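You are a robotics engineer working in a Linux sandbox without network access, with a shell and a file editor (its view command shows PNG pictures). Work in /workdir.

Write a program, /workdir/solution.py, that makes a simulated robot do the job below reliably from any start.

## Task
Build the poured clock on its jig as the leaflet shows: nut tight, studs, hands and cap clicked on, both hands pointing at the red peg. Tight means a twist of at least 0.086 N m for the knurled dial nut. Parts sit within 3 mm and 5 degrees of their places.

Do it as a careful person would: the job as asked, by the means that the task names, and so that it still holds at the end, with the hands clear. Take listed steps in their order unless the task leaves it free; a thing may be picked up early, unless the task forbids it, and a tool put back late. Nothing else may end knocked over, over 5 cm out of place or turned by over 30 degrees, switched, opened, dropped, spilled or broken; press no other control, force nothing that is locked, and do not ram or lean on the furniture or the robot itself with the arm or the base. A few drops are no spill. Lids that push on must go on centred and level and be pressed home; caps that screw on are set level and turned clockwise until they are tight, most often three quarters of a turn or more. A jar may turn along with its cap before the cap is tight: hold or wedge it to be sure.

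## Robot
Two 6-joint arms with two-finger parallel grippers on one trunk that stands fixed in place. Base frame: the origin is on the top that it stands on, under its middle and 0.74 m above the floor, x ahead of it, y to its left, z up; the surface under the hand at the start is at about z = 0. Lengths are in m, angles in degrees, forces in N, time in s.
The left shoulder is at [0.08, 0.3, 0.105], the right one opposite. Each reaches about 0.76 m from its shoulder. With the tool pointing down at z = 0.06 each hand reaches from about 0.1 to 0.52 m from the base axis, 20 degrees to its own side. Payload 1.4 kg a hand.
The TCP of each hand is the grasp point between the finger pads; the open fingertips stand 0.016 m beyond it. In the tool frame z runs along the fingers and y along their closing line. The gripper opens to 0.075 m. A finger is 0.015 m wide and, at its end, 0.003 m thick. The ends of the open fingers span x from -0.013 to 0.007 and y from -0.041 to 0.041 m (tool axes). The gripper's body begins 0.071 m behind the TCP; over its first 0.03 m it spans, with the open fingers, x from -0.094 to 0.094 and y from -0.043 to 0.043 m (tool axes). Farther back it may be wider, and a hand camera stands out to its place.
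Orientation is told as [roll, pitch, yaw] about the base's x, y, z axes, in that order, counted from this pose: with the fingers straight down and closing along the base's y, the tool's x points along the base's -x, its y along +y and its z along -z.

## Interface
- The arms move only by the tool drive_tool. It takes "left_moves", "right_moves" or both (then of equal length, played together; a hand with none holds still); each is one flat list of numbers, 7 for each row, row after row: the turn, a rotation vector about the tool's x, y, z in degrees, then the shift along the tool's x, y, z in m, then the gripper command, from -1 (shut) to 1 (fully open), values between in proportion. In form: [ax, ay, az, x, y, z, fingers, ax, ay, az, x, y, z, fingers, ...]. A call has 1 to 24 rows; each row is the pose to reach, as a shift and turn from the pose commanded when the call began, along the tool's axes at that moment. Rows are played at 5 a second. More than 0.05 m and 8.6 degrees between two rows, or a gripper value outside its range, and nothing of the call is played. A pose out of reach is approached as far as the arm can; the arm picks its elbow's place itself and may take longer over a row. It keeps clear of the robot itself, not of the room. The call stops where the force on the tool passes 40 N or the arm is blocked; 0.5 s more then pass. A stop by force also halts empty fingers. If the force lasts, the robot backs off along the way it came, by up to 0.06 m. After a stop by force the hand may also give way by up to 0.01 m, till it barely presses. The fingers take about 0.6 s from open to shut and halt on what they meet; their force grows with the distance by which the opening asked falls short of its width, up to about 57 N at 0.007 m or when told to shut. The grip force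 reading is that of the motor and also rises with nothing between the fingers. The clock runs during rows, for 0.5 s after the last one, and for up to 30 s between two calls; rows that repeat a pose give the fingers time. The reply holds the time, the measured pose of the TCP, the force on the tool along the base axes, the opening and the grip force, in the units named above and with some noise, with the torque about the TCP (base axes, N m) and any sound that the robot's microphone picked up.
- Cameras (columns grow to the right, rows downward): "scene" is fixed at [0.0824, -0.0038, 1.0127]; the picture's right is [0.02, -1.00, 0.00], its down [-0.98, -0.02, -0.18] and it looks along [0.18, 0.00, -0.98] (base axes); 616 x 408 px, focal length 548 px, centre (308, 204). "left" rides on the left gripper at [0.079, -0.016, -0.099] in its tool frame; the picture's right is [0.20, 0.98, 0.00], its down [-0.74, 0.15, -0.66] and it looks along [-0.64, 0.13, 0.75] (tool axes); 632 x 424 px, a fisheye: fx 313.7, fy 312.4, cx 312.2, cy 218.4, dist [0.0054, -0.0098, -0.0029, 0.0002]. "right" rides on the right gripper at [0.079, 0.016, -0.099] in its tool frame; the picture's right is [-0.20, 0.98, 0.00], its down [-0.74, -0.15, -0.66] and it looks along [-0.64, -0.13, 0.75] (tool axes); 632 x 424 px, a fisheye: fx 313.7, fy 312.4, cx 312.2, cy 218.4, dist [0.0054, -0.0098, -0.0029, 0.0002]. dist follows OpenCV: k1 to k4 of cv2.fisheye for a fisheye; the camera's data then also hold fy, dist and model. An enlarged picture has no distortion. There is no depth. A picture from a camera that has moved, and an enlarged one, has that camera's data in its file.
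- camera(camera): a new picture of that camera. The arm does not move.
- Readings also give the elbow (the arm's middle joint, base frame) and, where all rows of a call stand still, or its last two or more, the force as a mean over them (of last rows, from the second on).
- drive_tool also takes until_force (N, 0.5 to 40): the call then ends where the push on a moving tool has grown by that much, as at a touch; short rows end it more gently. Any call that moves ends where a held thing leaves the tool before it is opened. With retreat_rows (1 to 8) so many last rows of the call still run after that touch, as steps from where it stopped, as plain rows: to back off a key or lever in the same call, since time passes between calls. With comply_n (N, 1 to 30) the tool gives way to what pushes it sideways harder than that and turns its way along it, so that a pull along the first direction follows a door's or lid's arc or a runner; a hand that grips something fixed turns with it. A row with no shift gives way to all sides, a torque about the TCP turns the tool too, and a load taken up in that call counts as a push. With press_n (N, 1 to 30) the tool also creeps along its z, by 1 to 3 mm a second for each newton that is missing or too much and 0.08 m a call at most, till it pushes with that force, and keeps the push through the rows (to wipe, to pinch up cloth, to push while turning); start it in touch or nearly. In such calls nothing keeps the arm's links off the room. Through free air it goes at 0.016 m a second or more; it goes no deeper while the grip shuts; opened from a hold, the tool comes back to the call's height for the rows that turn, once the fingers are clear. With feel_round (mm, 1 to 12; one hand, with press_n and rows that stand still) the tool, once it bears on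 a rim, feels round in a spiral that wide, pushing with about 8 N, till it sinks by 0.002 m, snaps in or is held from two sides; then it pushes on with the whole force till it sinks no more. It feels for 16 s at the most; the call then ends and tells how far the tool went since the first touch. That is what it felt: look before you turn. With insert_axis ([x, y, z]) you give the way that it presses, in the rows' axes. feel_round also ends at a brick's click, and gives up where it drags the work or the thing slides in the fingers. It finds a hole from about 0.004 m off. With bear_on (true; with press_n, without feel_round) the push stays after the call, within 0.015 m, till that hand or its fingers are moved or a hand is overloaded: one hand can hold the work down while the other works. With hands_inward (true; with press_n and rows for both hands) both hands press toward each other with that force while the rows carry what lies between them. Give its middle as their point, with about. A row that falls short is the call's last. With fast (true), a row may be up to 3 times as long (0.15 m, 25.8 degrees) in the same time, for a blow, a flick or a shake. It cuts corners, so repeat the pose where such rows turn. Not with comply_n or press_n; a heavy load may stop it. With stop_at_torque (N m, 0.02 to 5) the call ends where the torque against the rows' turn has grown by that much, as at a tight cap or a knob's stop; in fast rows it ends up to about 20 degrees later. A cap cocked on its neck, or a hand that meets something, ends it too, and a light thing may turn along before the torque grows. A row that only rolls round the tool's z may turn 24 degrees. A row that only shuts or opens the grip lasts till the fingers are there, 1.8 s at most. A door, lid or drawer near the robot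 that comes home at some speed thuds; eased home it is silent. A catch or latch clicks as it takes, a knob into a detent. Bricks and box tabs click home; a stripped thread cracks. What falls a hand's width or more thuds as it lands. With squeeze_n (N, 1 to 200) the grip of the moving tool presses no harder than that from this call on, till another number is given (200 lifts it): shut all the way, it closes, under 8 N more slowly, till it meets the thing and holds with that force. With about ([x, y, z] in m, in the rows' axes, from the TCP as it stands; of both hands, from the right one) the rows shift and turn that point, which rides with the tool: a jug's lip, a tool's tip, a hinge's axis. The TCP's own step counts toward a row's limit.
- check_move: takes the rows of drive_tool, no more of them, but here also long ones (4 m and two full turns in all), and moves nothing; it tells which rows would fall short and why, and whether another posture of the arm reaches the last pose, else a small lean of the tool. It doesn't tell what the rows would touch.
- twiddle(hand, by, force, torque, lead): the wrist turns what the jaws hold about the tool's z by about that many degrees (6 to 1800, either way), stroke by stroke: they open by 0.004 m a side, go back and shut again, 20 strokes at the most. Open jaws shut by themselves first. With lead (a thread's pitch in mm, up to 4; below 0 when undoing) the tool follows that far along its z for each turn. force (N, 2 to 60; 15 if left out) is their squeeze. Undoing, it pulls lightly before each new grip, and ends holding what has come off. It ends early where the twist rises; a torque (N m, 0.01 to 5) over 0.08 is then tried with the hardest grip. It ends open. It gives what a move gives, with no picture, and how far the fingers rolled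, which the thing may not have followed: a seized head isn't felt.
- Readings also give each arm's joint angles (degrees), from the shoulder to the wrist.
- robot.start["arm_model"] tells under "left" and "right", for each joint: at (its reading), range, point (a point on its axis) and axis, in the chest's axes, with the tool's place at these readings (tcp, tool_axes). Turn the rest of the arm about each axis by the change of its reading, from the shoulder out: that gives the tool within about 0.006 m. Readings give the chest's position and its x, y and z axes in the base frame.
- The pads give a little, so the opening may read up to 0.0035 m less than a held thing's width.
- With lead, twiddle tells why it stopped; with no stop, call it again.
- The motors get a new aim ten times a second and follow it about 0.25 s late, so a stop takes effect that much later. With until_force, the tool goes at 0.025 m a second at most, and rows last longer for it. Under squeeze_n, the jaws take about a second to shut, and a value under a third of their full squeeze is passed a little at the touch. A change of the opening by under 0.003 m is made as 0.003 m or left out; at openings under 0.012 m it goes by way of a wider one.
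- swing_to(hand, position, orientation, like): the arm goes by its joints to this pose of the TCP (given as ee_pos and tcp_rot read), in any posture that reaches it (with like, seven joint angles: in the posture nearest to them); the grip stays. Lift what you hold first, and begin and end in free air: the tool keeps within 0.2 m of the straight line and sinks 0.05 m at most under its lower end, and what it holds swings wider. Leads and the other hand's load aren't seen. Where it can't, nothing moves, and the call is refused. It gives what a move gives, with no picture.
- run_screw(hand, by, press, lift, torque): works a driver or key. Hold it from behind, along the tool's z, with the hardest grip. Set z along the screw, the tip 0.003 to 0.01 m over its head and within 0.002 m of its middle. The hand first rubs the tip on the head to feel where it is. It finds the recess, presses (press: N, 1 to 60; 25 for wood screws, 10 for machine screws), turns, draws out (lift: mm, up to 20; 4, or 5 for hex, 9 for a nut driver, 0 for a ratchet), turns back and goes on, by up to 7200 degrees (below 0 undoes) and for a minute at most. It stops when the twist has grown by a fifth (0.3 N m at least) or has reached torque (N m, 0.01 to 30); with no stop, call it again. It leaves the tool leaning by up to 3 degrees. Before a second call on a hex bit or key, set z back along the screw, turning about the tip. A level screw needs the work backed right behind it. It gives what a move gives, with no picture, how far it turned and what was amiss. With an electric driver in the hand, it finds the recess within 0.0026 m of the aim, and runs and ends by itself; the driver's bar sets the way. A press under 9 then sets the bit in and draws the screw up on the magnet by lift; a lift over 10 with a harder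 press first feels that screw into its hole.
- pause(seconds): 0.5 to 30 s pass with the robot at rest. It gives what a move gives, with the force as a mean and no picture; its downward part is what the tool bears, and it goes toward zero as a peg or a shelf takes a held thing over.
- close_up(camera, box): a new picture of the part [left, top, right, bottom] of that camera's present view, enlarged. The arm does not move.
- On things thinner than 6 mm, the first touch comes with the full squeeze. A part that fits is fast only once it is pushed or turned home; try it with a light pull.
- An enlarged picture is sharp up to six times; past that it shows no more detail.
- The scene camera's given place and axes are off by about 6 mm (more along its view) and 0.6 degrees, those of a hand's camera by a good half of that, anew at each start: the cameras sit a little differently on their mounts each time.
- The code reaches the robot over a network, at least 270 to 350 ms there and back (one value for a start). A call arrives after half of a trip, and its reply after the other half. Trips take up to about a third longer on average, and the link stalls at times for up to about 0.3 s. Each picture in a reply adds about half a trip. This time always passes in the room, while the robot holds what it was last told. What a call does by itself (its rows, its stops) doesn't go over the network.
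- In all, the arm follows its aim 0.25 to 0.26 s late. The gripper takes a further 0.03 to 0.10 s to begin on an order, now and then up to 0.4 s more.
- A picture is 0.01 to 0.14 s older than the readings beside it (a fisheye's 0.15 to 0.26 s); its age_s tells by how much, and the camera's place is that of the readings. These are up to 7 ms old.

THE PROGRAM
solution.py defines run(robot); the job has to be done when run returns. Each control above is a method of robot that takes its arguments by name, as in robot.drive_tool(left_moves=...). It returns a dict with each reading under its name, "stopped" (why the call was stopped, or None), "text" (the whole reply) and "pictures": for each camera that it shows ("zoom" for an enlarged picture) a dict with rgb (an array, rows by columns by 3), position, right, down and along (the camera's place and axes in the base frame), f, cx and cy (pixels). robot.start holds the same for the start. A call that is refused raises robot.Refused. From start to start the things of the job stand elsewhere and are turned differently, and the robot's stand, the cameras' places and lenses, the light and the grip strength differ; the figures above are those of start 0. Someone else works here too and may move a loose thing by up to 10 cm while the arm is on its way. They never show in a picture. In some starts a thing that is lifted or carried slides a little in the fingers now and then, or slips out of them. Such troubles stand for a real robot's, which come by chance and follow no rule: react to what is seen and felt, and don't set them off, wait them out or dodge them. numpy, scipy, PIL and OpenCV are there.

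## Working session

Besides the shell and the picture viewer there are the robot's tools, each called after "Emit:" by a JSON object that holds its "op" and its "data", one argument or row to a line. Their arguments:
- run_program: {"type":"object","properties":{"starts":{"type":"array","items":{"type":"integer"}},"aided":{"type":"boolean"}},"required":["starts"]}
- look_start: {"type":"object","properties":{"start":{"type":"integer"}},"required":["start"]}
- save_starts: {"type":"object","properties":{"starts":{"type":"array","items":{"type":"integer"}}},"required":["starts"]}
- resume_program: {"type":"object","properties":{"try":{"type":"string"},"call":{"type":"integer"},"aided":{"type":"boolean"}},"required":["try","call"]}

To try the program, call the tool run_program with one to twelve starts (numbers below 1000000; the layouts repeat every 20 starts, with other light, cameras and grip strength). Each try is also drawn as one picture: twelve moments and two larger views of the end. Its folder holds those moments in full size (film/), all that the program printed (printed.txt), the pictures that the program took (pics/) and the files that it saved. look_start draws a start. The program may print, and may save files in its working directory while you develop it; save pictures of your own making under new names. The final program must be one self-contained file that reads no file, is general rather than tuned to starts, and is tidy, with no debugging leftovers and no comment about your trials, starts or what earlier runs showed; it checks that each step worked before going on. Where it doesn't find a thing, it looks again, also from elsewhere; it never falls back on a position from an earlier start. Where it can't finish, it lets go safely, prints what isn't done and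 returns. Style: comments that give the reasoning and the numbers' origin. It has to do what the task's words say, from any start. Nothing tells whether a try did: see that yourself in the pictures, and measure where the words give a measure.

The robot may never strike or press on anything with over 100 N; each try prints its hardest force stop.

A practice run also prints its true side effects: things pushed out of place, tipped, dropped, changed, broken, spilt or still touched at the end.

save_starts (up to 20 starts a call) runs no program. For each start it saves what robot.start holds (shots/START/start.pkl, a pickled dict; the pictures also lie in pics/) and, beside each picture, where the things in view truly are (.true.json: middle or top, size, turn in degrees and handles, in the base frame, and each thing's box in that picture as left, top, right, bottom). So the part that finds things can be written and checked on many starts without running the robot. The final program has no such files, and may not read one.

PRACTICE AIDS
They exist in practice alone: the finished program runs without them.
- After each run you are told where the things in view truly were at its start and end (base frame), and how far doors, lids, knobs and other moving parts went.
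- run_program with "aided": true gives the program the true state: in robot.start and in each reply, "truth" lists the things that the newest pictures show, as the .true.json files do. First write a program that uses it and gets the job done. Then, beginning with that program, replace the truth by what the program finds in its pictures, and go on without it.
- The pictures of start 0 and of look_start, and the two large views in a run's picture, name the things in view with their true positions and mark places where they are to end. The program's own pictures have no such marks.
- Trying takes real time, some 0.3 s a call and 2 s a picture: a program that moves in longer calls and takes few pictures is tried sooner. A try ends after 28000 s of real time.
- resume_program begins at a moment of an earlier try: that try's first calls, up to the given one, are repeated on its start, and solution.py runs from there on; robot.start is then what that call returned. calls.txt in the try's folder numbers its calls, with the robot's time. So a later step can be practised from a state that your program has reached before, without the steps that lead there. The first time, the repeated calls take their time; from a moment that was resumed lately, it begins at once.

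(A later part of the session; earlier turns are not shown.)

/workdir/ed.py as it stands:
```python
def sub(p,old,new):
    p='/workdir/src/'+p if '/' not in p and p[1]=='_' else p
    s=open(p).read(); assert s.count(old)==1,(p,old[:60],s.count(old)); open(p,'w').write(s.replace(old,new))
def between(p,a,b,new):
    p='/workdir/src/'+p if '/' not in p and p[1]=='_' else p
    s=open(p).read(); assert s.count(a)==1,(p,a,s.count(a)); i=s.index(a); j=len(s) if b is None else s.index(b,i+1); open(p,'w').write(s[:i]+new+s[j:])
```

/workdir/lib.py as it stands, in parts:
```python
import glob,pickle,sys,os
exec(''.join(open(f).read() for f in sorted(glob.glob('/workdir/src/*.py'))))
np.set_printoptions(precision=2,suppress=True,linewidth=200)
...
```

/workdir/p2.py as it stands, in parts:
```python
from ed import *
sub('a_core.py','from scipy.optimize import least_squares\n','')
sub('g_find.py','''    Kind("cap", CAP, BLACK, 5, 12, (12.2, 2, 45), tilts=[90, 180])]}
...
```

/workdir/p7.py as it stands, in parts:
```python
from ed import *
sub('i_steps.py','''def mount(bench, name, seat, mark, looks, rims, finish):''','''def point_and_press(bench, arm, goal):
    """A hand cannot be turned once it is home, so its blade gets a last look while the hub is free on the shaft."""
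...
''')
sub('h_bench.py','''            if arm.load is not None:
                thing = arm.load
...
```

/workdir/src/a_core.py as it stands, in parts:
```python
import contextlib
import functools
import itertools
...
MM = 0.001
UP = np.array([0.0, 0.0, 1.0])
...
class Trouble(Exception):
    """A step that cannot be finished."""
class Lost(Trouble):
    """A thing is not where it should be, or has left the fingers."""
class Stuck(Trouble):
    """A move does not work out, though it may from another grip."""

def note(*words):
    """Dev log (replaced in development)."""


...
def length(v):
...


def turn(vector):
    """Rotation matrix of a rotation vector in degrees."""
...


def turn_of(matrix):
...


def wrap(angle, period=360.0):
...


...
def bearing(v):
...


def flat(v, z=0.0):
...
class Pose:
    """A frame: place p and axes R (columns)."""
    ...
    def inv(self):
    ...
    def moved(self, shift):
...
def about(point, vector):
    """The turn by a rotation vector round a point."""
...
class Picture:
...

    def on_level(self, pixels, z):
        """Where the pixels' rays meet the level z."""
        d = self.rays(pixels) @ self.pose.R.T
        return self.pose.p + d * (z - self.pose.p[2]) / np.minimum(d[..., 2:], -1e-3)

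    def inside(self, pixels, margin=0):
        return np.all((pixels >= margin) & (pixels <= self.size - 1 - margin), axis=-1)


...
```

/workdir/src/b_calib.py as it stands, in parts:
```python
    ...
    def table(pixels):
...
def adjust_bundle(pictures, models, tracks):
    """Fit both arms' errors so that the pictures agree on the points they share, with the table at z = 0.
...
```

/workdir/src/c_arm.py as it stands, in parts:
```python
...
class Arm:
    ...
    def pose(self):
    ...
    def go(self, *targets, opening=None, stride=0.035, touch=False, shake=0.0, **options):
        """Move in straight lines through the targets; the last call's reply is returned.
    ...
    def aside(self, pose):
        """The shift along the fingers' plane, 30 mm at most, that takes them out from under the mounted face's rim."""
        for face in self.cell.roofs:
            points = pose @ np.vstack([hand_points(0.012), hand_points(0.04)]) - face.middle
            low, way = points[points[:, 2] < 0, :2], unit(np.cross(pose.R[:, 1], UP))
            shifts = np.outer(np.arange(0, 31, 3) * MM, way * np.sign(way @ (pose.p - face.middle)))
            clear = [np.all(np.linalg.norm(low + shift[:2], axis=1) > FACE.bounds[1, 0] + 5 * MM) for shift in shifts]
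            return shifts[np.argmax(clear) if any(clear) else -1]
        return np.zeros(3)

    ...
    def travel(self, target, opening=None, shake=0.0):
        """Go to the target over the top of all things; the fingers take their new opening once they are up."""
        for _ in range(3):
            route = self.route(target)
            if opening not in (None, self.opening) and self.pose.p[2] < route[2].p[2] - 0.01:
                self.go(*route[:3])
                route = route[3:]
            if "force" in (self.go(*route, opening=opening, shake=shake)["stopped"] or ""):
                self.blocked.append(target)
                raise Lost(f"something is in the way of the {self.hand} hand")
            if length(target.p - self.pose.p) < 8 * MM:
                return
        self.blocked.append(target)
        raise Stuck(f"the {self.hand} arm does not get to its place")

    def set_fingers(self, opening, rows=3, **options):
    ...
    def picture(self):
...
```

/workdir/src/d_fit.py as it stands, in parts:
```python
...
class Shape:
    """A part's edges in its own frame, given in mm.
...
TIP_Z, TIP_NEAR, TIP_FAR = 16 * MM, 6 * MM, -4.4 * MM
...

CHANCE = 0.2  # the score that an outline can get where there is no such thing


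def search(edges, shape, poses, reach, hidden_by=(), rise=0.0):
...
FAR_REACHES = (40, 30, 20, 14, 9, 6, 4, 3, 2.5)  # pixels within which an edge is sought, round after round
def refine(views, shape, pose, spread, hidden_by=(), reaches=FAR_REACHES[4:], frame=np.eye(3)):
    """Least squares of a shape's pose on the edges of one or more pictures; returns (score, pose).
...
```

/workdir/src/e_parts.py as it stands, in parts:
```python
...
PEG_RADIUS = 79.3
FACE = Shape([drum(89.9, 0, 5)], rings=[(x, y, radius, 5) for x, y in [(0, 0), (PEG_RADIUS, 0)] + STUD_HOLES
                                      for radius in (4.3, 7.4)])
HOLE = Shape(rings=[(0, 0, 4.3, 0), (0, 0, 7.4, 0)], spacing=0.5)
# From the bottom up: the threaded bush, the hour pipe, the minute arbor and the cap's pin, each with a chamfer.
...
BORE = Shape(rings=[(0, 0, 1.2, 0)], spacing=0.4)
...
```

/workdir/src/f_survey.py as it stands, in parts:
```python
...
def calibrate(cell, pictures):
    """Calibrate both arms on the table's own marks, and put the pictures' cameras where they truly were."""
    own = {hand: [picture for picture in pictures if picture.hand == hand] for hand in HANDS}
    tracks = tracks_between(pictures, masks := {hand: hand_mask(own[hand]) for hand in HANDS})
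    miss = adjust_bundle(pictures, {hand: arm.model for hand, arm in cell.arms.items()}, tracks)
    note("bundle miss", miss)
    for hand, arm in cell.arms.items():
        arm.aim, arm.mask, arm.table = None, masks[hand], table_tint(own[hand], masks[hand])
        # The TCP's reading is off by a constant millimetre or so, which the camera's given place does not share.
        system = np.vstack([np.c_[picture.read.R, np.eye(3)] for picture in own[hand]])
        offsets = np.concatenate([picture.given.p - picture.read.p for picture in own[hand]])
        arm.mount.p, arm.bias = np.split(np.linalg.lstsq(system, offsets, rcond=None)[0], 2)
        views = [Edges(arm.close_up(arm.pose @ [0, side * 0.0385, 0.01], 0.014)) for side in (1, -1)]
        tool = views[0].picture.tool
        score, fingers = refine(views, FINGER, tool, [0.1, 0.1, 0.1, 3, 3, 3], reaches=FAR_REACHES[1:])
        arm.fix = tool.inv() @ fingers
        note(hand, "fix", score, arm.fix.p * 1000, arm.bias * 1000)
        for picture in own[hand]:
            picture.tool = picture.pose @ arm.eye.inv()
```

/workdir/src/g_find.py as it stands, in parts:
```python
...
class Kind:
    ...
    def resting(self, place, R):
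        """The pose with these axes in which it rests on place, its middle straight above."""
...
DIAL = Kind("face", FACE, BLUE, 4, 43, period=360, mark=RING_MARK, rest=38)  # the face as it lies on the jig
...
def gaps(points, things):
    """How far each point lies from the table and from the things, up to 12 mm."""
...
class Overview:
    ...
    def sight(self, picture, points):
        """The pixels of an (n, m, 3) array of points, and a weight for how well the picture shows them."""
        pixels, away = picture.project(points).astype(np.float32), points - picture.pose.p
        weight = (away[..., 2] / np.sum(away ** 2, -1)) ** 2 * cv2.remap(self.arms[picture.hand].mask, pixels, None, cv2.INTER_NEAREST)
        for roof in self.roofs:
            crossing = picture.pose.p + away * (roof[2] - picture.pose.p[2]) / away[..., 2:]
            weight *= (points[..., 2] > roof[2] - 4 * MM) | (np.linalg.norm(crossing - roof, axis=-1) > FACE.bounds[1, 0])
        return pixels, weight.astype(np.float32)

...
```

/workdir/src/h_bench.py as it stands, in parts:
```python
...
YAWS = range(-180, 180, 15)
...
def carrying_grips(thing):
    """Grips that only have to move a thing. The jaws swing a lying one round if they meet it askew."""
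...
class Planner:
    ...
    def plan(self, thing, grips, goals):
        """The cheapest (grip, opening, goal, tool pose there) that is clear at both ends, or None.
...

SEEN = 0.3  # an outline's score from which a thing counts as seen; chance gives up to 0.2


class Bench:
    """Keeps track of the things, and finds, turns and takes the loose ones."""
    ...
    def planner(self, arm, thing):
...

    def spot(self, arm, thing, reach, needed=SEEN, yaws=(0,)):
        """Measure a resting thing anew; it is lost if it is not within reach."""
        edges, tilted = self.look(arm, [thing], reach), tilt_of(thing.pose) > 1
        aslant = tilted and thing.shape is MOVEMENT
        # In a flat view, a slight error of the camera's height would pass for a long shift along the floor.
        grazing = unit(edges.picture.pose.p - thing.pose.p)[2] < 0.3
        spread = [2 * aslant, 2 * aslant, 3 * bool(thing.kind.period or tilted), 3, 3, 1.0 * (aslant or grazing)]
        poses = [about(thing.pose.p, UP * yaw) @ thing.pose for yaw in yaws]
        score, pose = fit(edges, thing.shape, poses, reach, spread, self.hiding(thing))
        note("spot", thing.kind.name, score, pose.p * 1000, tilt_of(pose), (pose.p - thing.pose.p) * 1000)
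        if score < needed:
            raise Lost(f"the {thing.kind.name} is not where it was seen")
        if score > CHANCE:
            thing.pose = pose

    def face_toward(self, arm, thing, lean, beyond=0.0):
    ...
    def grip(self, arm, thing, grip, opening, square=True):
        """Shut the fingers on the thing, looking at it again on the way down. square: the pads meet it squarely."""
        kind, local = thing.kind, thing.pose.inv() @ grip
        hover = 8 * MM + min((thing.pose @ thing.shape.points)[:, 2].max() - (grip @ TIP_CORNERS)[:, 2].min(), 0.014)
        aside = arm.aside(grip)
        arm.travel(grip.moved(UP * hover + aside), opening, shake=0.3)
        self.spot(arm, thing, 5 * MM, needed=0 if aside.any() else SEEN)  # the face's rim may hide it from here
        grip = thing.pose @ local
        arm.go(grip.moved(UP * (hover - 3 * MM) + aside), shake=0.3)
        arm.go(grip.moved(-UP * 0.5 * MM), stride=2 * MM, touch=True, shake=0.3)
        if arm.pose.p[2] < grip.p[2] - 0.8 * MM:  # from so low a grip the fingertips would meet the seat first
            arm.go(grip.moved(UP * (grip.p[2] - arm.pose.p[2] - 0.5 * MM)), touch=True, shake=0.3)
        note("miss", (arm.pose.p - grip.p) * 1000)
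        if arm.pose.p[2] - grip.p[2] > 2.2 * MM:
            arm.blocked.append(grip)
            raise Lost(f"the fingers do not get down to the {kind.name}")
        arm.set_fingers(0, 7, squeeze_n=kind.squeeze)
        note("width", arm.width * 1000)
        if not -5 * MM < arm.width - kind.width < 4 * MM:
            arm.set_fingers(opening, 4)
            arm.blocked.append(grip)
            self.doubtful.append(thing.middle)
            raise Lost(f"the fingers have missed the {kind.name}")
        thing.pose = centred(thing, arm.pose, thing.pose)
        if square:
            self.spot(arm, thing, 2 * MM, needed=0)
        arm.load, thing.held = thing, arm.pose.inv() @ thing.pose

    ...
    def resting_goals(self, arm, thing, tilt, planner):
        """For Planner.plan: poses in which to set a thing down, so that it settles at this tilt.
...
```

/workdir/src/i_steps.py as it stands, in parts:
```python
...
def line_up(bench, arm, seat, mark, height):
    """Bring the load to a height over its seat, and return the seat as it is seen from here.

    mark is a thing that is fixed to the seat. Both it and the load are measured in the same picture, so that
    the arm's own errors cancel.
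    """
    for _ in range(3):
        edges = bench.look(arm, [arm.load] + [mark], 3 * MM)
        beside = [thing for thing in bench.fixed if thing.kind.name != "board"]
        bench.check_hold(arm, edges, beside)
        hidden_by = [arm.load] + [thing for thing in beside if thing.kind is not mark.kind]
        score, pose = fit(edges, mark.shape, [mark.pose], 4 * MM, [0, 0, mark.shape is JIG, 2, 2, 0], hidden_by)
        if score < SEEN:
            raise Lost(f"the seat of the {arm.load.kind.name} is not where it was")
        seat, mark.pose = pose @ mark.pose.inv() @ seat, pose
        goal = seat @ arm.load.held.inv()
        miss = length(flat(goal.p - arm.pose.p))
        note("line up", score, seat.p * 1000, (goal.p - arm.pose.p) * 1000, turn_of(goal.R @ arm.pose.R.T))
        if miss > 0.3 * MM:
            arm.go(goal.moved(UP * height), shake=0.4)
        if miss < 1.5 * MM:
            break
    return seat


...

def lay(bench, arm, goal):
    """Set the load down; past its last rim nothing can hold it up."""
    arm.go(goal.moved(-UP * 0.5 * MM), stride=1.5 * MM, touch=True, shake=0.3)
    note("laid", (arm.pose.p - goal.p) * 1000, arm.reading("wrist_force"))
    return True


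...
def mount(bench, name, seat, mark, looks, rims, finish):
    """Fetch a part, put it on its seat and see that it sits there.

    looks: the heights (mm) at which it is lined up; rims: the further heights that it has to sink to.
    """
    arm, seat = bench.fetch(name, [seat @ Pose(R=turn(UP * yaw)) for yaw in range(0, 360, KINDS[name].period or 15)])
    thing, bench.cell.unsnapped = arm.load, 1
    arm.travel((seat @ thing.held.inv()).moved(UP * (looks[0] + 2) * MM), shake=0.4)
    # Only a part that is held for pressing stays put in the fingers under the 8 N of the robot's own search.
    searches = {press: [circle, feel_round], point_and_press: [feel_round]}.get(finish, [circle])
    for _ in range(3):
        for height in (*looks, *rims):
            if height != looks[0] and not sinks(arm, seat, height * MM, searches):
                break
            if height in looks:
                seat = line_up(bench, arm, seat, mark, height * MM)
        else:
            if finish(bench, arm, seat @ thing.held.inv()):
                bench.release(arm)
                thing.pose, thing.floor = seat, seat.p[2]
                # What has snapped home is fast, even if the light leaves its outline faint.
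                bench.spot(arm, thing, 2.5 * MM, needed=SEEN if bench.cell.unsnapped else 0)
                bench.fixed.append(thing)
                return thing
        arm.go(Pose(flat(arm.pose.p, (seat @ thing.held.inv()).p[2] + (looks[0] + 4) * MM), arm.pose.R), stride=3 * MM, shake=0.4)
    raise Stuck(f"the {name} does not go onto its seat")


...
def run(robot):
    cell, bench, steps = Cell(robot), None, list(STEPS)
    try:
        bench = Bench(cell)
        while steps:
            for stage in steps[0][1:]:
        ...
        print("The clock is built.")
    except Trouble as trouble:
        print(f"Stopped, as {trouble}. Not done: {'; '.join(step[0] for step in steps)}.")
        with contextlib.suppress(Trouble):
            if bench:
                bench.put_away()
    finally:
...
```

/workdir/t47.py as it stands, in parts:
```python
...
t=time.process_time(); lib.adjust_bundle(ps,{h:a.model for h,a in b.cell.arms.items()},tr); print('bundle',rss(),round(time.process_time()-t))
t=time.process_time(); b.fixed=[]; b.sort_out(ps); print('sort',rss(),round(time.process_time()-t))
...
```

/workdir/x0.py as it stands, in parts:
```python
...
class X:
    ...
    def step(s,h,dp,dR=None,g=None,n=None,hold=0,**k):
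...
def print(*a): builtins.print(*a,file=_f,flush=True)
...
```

```bash
cd /workdir && cat > e1.py <<'E'
from ed import *
sub('h_bench.py','''    def spot(self, arm, thing, reach, needed=SEEN, yaws=(0,)):
        """Measure a resting thing anew; it is lost if it is not within reach."""''','''    def spot(self, arm, thing, reach, sure=False, yaws=(0,)):
        """Measure a resting thing anew and return the score. Unless it is sure to be there, it is lost if it is not seen."""''')
sub('h_bench.py','''        if score < needed:
            raise Lost(f"the {thing.kind.name} is not where it was seen")
        if score > CHANCE:
            thing.pose = pose
''','''        if score < SEEN and not sure:
            raise Lost(f"the {thing.kind.name} is not where it was seen")
        if score > CHANCE:
            thing.pose = pose
        return score
''')
sub('h_bench.py','needed=0 if aside.any() else SEEN)','sure=aside.any())')
sub('h_bench.py','''        if square:
            self.spot(arm, thing, 2 * MM, needed=0)
''','''        # The pads give by about 1 mm; a small part that keeps them wider apart and looks wrong has swung round.
        if square and self.spot(arm, thing, 2 * MM, sure=True) < SEEN and kind.tilts and arm.width > kind.width - 0.6 * MM:
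            arm.set_fingers(opening, 4)
            raise Stuck(f"the {kind.name} is pinched askew")
''')
sub('i_steps.py','needed=SEEN if bench.cell.unsnapped else 0)','sure=not bench.cell.unsnapped)')
E
python3 e1.py; grep -n "needed" src/*.py dev.py; grep -n "note(" src/*.py | wc -l; awk 'length>125' src/*.py | wc -l
```

```text
src/g_find.py:134:    Whatever is derived from a picture is large, so it is made when it is needed rather than kept.
29
17
```

```bash
cd /workdir && grep -h "bundle miss" runs/0[234]*/dbg.txt 2>/dev/null | awk '{print $4}' | sort -n | sed -n '1p;$p' | tr '\n' ' '; grep -h " fix " runs/0[34]*/dbg.txt 2>/dev/null | awk '{print $4}' | sort -n | sed -n '1,4p;$p' | tr '\n' ' '; echo; awk 'length>125 {print FILENAME":"FNR": "length}' src/*.py | tr '\n' ' '
```

```text
0.15 0.21 0.85 0.85 0.86 0.87 0.98 
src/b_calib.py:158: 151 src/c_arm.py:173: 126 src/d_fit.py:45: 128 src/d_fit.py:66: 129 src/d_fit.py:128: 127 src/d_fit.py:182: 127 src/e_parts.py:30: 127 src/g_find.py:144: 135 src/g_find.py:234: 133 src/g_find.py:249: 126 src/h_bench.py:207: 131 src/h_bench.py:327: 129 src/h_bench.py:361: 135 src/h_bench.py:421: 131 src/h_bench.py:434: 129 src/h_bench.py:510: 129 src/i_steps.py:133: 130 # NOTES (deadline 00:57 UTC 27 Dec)
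```

```bash
cd /workdir && cat > e1.py <<'E'
from ed import *
sub('a_core.py','import contextlib\n','''"""Builds the poured clock on its jig.

1. Both hand cameras survey the table. The same pictures calibrate the arms, whose readings are some degrees off,
   and show where the jig and the parts lie.
2. Each part is examined in close-ups, turned upright if it has tumbled, and gripped.
3. It is lined up with its seat in a picture that shows both, lowered past the rims by feel, and laid, screwed or
   pressed home. Heights, the snap, the twist and a last look tell whether that has worked.
4. A stage that goes wrong is begun again, after a new survey if something is lost.

Poses are true ones in the base frame, in metres and degrees, unless mm are stated.
"""
import contextlib
''')
sub('b_calib.py','''    miss = adjust_bundle(pictures, {hand: arm.model for hand, arm in cell.arms.items()}, tracks)
    note("bundle miss", miss)
''','''    miss = adjust_bundle(pictures, {hand: arm.model for hand, arm in cell.arms.items()}, tracks)
    note("bundle miss", miss)
    if miss > 1:  # SIFT places a point to about 0.2 pixels
        raise Trouble("the survey pictures do not agree")
''') if 'miss = adjust_bundle' in open('src/b_calib.py').read() else sub('f_survey.py','''    note("bundle miss", miss)
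''','''    note("bundle miss", miss)
    if miss > 1:  # SIFT places a point to about 0.2 pixels
        raise Trouble("the survey pictures do not agree")
''')
sub('f_survey.py','''        arm.fix = tool.inv() @ fingers
''','''        if score < SEEN:
            raise Trouble(f"the {hand} fingers are not seen")
        arm.fix = tool.inv() @ fingers
''')
sub('h_bench.py','''SEEN = 0.3  # an outline's score from which a thing counts as seen; chance gives up to 0.2


''','')
sub('d_fit.py','''CHANCE = 0.2  # the score that an outline can get where there is no such thing
''','''CHANCE = 0.2  # the score that an outline can get where there is no such thing
SEEN = 0.3  # the score from which a thing counts as seen
''')
sub('c_arm.py','''            clear = [np.all(np.linalg.norm(low + shift[:2], axis=1) > FACE.bounds[1, 0] + 5 * MM) for shift in shifts]
''','''            clear = [np.all(np.linalg.norm(low + shift[:2], axis=1) > FACE_RADIUS + 5 * MM) for shift in shifts]
''')
sub('e_parts.py','''HOLE = Shape(''','''FACE_RADIUS = FACE.bounds[1, 0]
HOLE = Shape(''')
sub('g_find.py','axis=-1) > FACE.bounds[1, 0])','axis=-1) > FACE_RADIUS)')
E
python3 e1.py; awk 'length>125 && !/note\(/ {print FILENAME":"FNR":"$0}' src/*.py
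```

```text
src/b_calib.py:158:         "\n per pic", np.bincount(shot[size < 0.003], minlength=n), "\n z", np.histogram(points[points[:, 0] < 0.44, 2] / MM, np.arange(-3.5, 40))[0])
src/c_arm.py:173:        if any(length(flat(pose.p - other.p)) < 0.012 and length(turn_of(pose.R @ other.R.T)) < 12 for other in self.blocked):
src/d_fit.py:45:            self.points = np.vstack([self.points, self.spine[:, :3] + self.rounding * np.sign(self.spine[:, :3] - box.mean(0))])
src/d_fit.py:66:            solids.append(np.max([along[1] * (x - a[0]) - along[0] * (y - a[1]) for a, along in sides] + [low - z, z - high], 0))
src/d_fit.py:128:    finger = (up > -margin) & (x < TIP_NEAR + margin) & (x > far - margin) & (across > -margin) & (across < thickness + margin)
src/d_fit.py:182:        return steps[2:-2][best] + np.clip(refined, -0.25, 0.25), is_peak[rows, best] * top ** 2 / (top ** 2 + self.floor ** 2)
src/e_parts.py:31:JIG = Shape([drum(7.8, 18, 38, x, y) for x in (50, -50) for y in (50, -50)] + [(PEG_RADIUS, 0, [(3, 18), (3, 42), (1.5, 46)])],
src/g_find.py:144:        weight = (away[..., 2] / np.sum(away ** 2, -1)) ** 2 * cv2.remap(self.arms[picture.hand].mask, pixels, None, cv2.INTER_NEAREST)
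src/g_find.py:234:        return [self.kind.resting(self.place, turn(UP * yaw) @ turn([0, tilt, 0])) for yaw in range(0, 360 if tilt % 180 else 1, 15)]
src/g_find.py:249:                evidence += 200 * (refine([edges], BORE, fitted, [0, 0, 0, 0.2, 0.2, 0.2], reaches=FAR_REACHES[-3:])[0] - 0.3)
src/h_bench.py:204:            motion = about(before.p, UP * (bearing(now.pose.R[:, 0]) - bearing(before.R[:, 0]))).moved(flat(now.pose.p - before.p))
src/h_bench.py:324:            for thing in sorted(self.loose[name], key=lambda thing: sum(length(thing.middle - p) < 0.01 for p in self.doubtful)):
src/h_bench.py:418:                under, *over = gaps(np.array([flat(place, level) + around for level in (z - MM, z + MM, DIAL.level - MM)]), things)
src/h_bench.py:431:            return lambda held: [(abs(wrap(missing - angle)) / 20, about(thing.lay.p, UP * angle) @ thing.lay) for angle in YAWS]
src/h_bench.py:507:                    plan = plan or planner.plan(thing, carrying_grips(thing), self.resting_goals(arm, thing, goal_tilt, planner))
src/i_steps.py:133:        arm.go(Pose(flat(arm.pose.p, (seat @ thing.held.inv()).p[2] + (looks[0] + 4) * MM), arm.pose.R), stride=3 * MM, shake=0.4)
```

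```bash
cd /workdir && cat > e1.py <<'E'
from ed import *
sub('c_arm.py','''        if any(length(flat(pose.p - other.p)) < 0.012 and length(turn_of(pose.R @ other.R.T)) < 12 for other in self.blocked):
''','''        if any(length(flat(pose.p - other.p)) < 0.012 and length(turn_of(pose.R @ other.R.T)) < 12
               for other in self.blocked):
''')
sub('d_fit.py','''            self.points = np.vstack([self.points, self.spine[:, :3] + self.rounding * np.sign(self.spine[:, :3] - box.mean(0))])
''','''            outside = self.spine[:, :3] + self.rounding * np.sign(self.spine[:, :3] - box.mean(0))
            self.points = np.vstack([self.points, outside])
''')
sub('d_fit.py','''            solids.append(np.max([along[1] * (x - a[0]) - along[0] * (y - a[1]) for a, along in sides] + [low - z, z - high], 0))
''','''            beside = [along[1] * (x - a[0]) - along[0] * (y - a[1]) for a, along in sides]
            solids.append(np.max(beside + [low - z, z - high], 0))
''')
sub('d_fit.py','''    finger = (up > -margin) & (x < TIP_NEAR + margin) & (x > far - margin) & (across > -margin) & (across < thickness + margin)
    return (finger | ((z < margin - 0.071) & (x < 0.012 + margin) & (x > -0.094) & (np.abs(y) < 0.043 + margin))).any(1)
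''','''    finger = np.min([up, TIP_NEAR - x, x - far, across, thickness - across], 0) > -margin
    body = (z < margin - 0.071) & (x < 0.012 + margin) & (x > -0.094) & (np.abs(y) < 0.043 + margin)
    return (finger | body).any(1)
''')
sub('d_fit.py','''        return steps[2:-2][best] + np.clip(refined, -0.25, 0.25), is_peak[rows, best] * top ** 2 / (top ** 2 + self.floor ** 2)
''','''        distinct = is_peak[rows, best] * top ** 2 / (top ** 2 + self.floor ** 2)
        return steps[2:-2][best] + np.clip(refined, -0.25, 0.25), distinct
''')
sub('e_parts.py','''(50, -50)] + [(PEG_RADIUS, 0, [(3, 18)''','''(50, -50)]
            + [(PEG_RADIUS, 0, [(3, 18)''')
sub('g_find.py','''        weight = (away[..., 2] / np.sum(away ** 2, -1)) ** 2 * cv2.remap(self.arms[picture.hand].mask, pixels, None, cv2.INTER_NEAREST)
''','''        in_view = cv2.remap(self.arms[picture.hand].mask, pixels, None, cv2.INTER_NEAREST)
        weight = in_view * (away[..., 2] / np.sum(away ** 2, -1)) ** 2
''')
sub('g_find.py','''        return [self.kind.resting(self.place, turn(UP * yaw) @ turn([0, tilt, 0])) for yaw in range(0, 360 if tilt % 180 else 1, 15)]
''','''        yaws = range(0, 360 if tilt % 180 else 1, 15)
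        return [self.kind.resting(self.place, turn(UP * yaw) @ turn([0, tilt, 0])) for yaw in yaws]
''')
sub('g_find.py','''                evidence += 200 * (refine([edges], BORE, fitted, [0, 0, 0, 0.2, 0.2, 0.2], reaches=FAR_REACHES[-3:])[0] - 0.3)
''','''                bore_score, _ = refine([edges], BORE, fitted, [0, 0, 0, 0.2, 0.2, 0.2], reaches=FAR_REACHES[-3:])
                evidence += 200 * (bore_score - SEEN)
''')
sub('h_bench.py','''            motion = about(before.p, UP * (bearing(now.pose.R[:, 0]) - bearing(before.R[:, 0]))).moved(flat(now.pose.p - before.p))
''','''            angle = bearing(now.pose.R[:, 0]) - bearing(before.R[:, 0])
            motion = about(before.p, UP * angle).moved(flat(now.pose.p - before.p))
''')
sub('h_bench.py','''        for _ in range(3):
            for thing in sorted(self.loose[name], key=lambda thing: sum(length(thing.middle - p) < 0.01 for p in self.doubtful)):
''','''        def doubt(thing):
            return sum(length(thing.middle - place) < 0.01 for place in self.doubtful)
        for _ in range(3):
            for thing in sorted(self.loose[name], key=doubt):
''')
sub('h_bench.py','''                under, *over = gaps(np.array([flat(place, level) + around for level in (z - MM, z + MM, DIAL.level - MM)]), things)
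''','''                discs = np.array([flat(place, level) + around for level in (z - MM, z + MM, DIAL.level - MM)])
                under, *over = gaps(discs, things)
''')
sub('h_bench.py','''            return lambda held: [(abs(wrap(missing - angle)) / 20, about(thing.lay.p, UP * angle) @ thing.lay) for angle in YAWS]
''','''            return lambda held: [(abs(wrap(missing - angle)) / 20, about(thing.lay.p, UP * angle) @ thing.lay)
                                 for angle in YAWS]
''')
sub('h_bench.py','''                    plan = plan or planner.plan(thing, carrying_grips(thing), self.resting_goals(arm, thing, goal_tilt, planner))
''','''                    plan = plan or planner.plan(thing, carrying_grips(thing),
                                                self.resting_goals(arm, thing, goal_tilt, planner))
''')
sub('i_steps.py','''        arm.go(Pose(flat(arm.pose.p, (seat @ thing.held.inv()).p[2] + (looks[0] + 4) * MM), arm.pose.R), stride=3 * MM, shake=0.4)
''','''        clear_of_pin = (seat @ thing.held.inv()).p[2] + (looks[0] + 4) * MM
        arm.go(Pose(flat(arm.pose.p, clear_of_pin), arm.pose.R), stride=3 * MM, shake=0.4)
''')
sub('i_steps.py','''    except Trouble as trouble:
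        print(f"Stopped, as {trouble}. Not done: {'; '.join(step[0] for step in steps)}.")
        with contextlib.suppress(Trouble):
''','''    except FAILURES as trouble:
        print(f"Stopped: {trouble}. Not done: {'; '.join(step[0] for step in steps)}.")
        with contextlib.suppress(*FAILURES):
''')
sub('a_core.py','''def note(*words):''','''FAILURES = Trouble, ValueError, cv2.error  # the last two come from a picture or a fit that holds nothing of use


def note(*words):''')
E
python3 e1.py
cat > mkfinal.py <<'E'
import ast,glob,re
src=''.join(open(f).read() for f in sorted(glob.glob('/workdir/src/*.py'))); L=src.split('\n'); drop=set()
for n in ast.walk(ast.parse(src)):
    if isinstance(n,ast.Expr) and isinstance(n.value,ast.Call) and getattr(n.value.func,'id','')=='note': drop|=set(range(n.lineno-1,n.end_lineno))
    if isinstance(n,ast.FunctionDef) and n.name=='note': drop|=set(range(n.lineno-1,n.end_lineno+2))
out=re.sub(r'\n{4,}','\n\n\n','\n'.join(l for i,l in enumerate(L) if i not in drop))
open('/workdir/solution.py','w').write(out)
tree=ast.parse(out)
for f in ast.walk(tree):
    if isinstance(f,ast.FunctionDef):
        st={n.id for n in ast.walk(f) if isinstance(n,ast.Name) and isinstance(n.ctx,ast.Store)}|{a.arg for a in f.args.args}
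        ld={n.id for n in ast.walk(f) if isinstance(n,ast.Name) and isinstance(n.ctx,ast.Load)}
        u=st-ld-{'_','self'}
        if u: print('unused in',f.name,u)
names=[n.name for n in ast.walk(tree) if isinstance(n,(ast.FunctionDef,ast.ClassDef))]+[t.id for n in tree.body if isinstance(n,ast.Assign) for t in ast.walk(n) if isinstance(t,ast.Name) and isinstance(t.ctx,ast.Store)]
names+=[n.attr for n in ast.walk(tree) if isinstance(n,ast.Attribute) and isinstance(n.ctx,ast.Store)]
loads={n.id for n in ast.walk(tree) if isinstance(n,ast.Name) and isinstance(n.ctx,ast.Load)}|{n.attr for n in ast.walk(tree) if isinstance(n,ast.Attribute) and isinstance(n.ctx,ast.Load)}
print('never used:',sorted({n for n in names if n not in loads and not n.startswith('__')}-{'run'}),len(out.split('\n')),'lines')
E
./build.sh final; grep -n -i "note\b\|debug\|trial\|earlier\|\bruns\?\b\|\bstarts\b" solution.py | cut -c1-150; python3 t47.py 044_start40 | head -7
```

```text
unused in lay {'bench'}
never used: ['on_level'] 2168 lines
917:    starts = search(edges, shape, poses, reach, hidden_by, spread[5] / spread[3])
918:    fits = [refine([edges], shape, pose, spread, hidden_by) for pose in starts[:5]]
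1450:        starts = [(extra + self.cost(grip, opening), grip, opening) for extra, grip, opening in grips]
1452:        for cost, grip, opening in cheapest(starts):
1993:        for free, run in itertools.groupby(yaws, lambda yaw: planner.cost(tips_at(point, yaw, lean), 0.031) < 4):
1994:            strokes.append((arm, lean, list(run) if free else []))
2152:def run(robot):
import (91, 96)
tracks (109, 109) 7586 0
bundle (114, 148) 2
sort (203, 218) 23
face [[301.6, 239.2, 31.0]] 1
movement [[385.5, -183.3, 9.0]] 2
washer [[308.9, -249.9, 16.0]] 1
```

```bash
cd /workdir && cat > e1.py <<'E'
from ed import *
between('a_core.py','    def on_level(','    def inside(','')
sub('i_steps.py','def lay(bench, arm, goal):','def lay(_, arm, goal):')
E
python3 e1.py; ./build.sh final; ./build.sh full.py
```

```text
never used: [] 2163 lines
```

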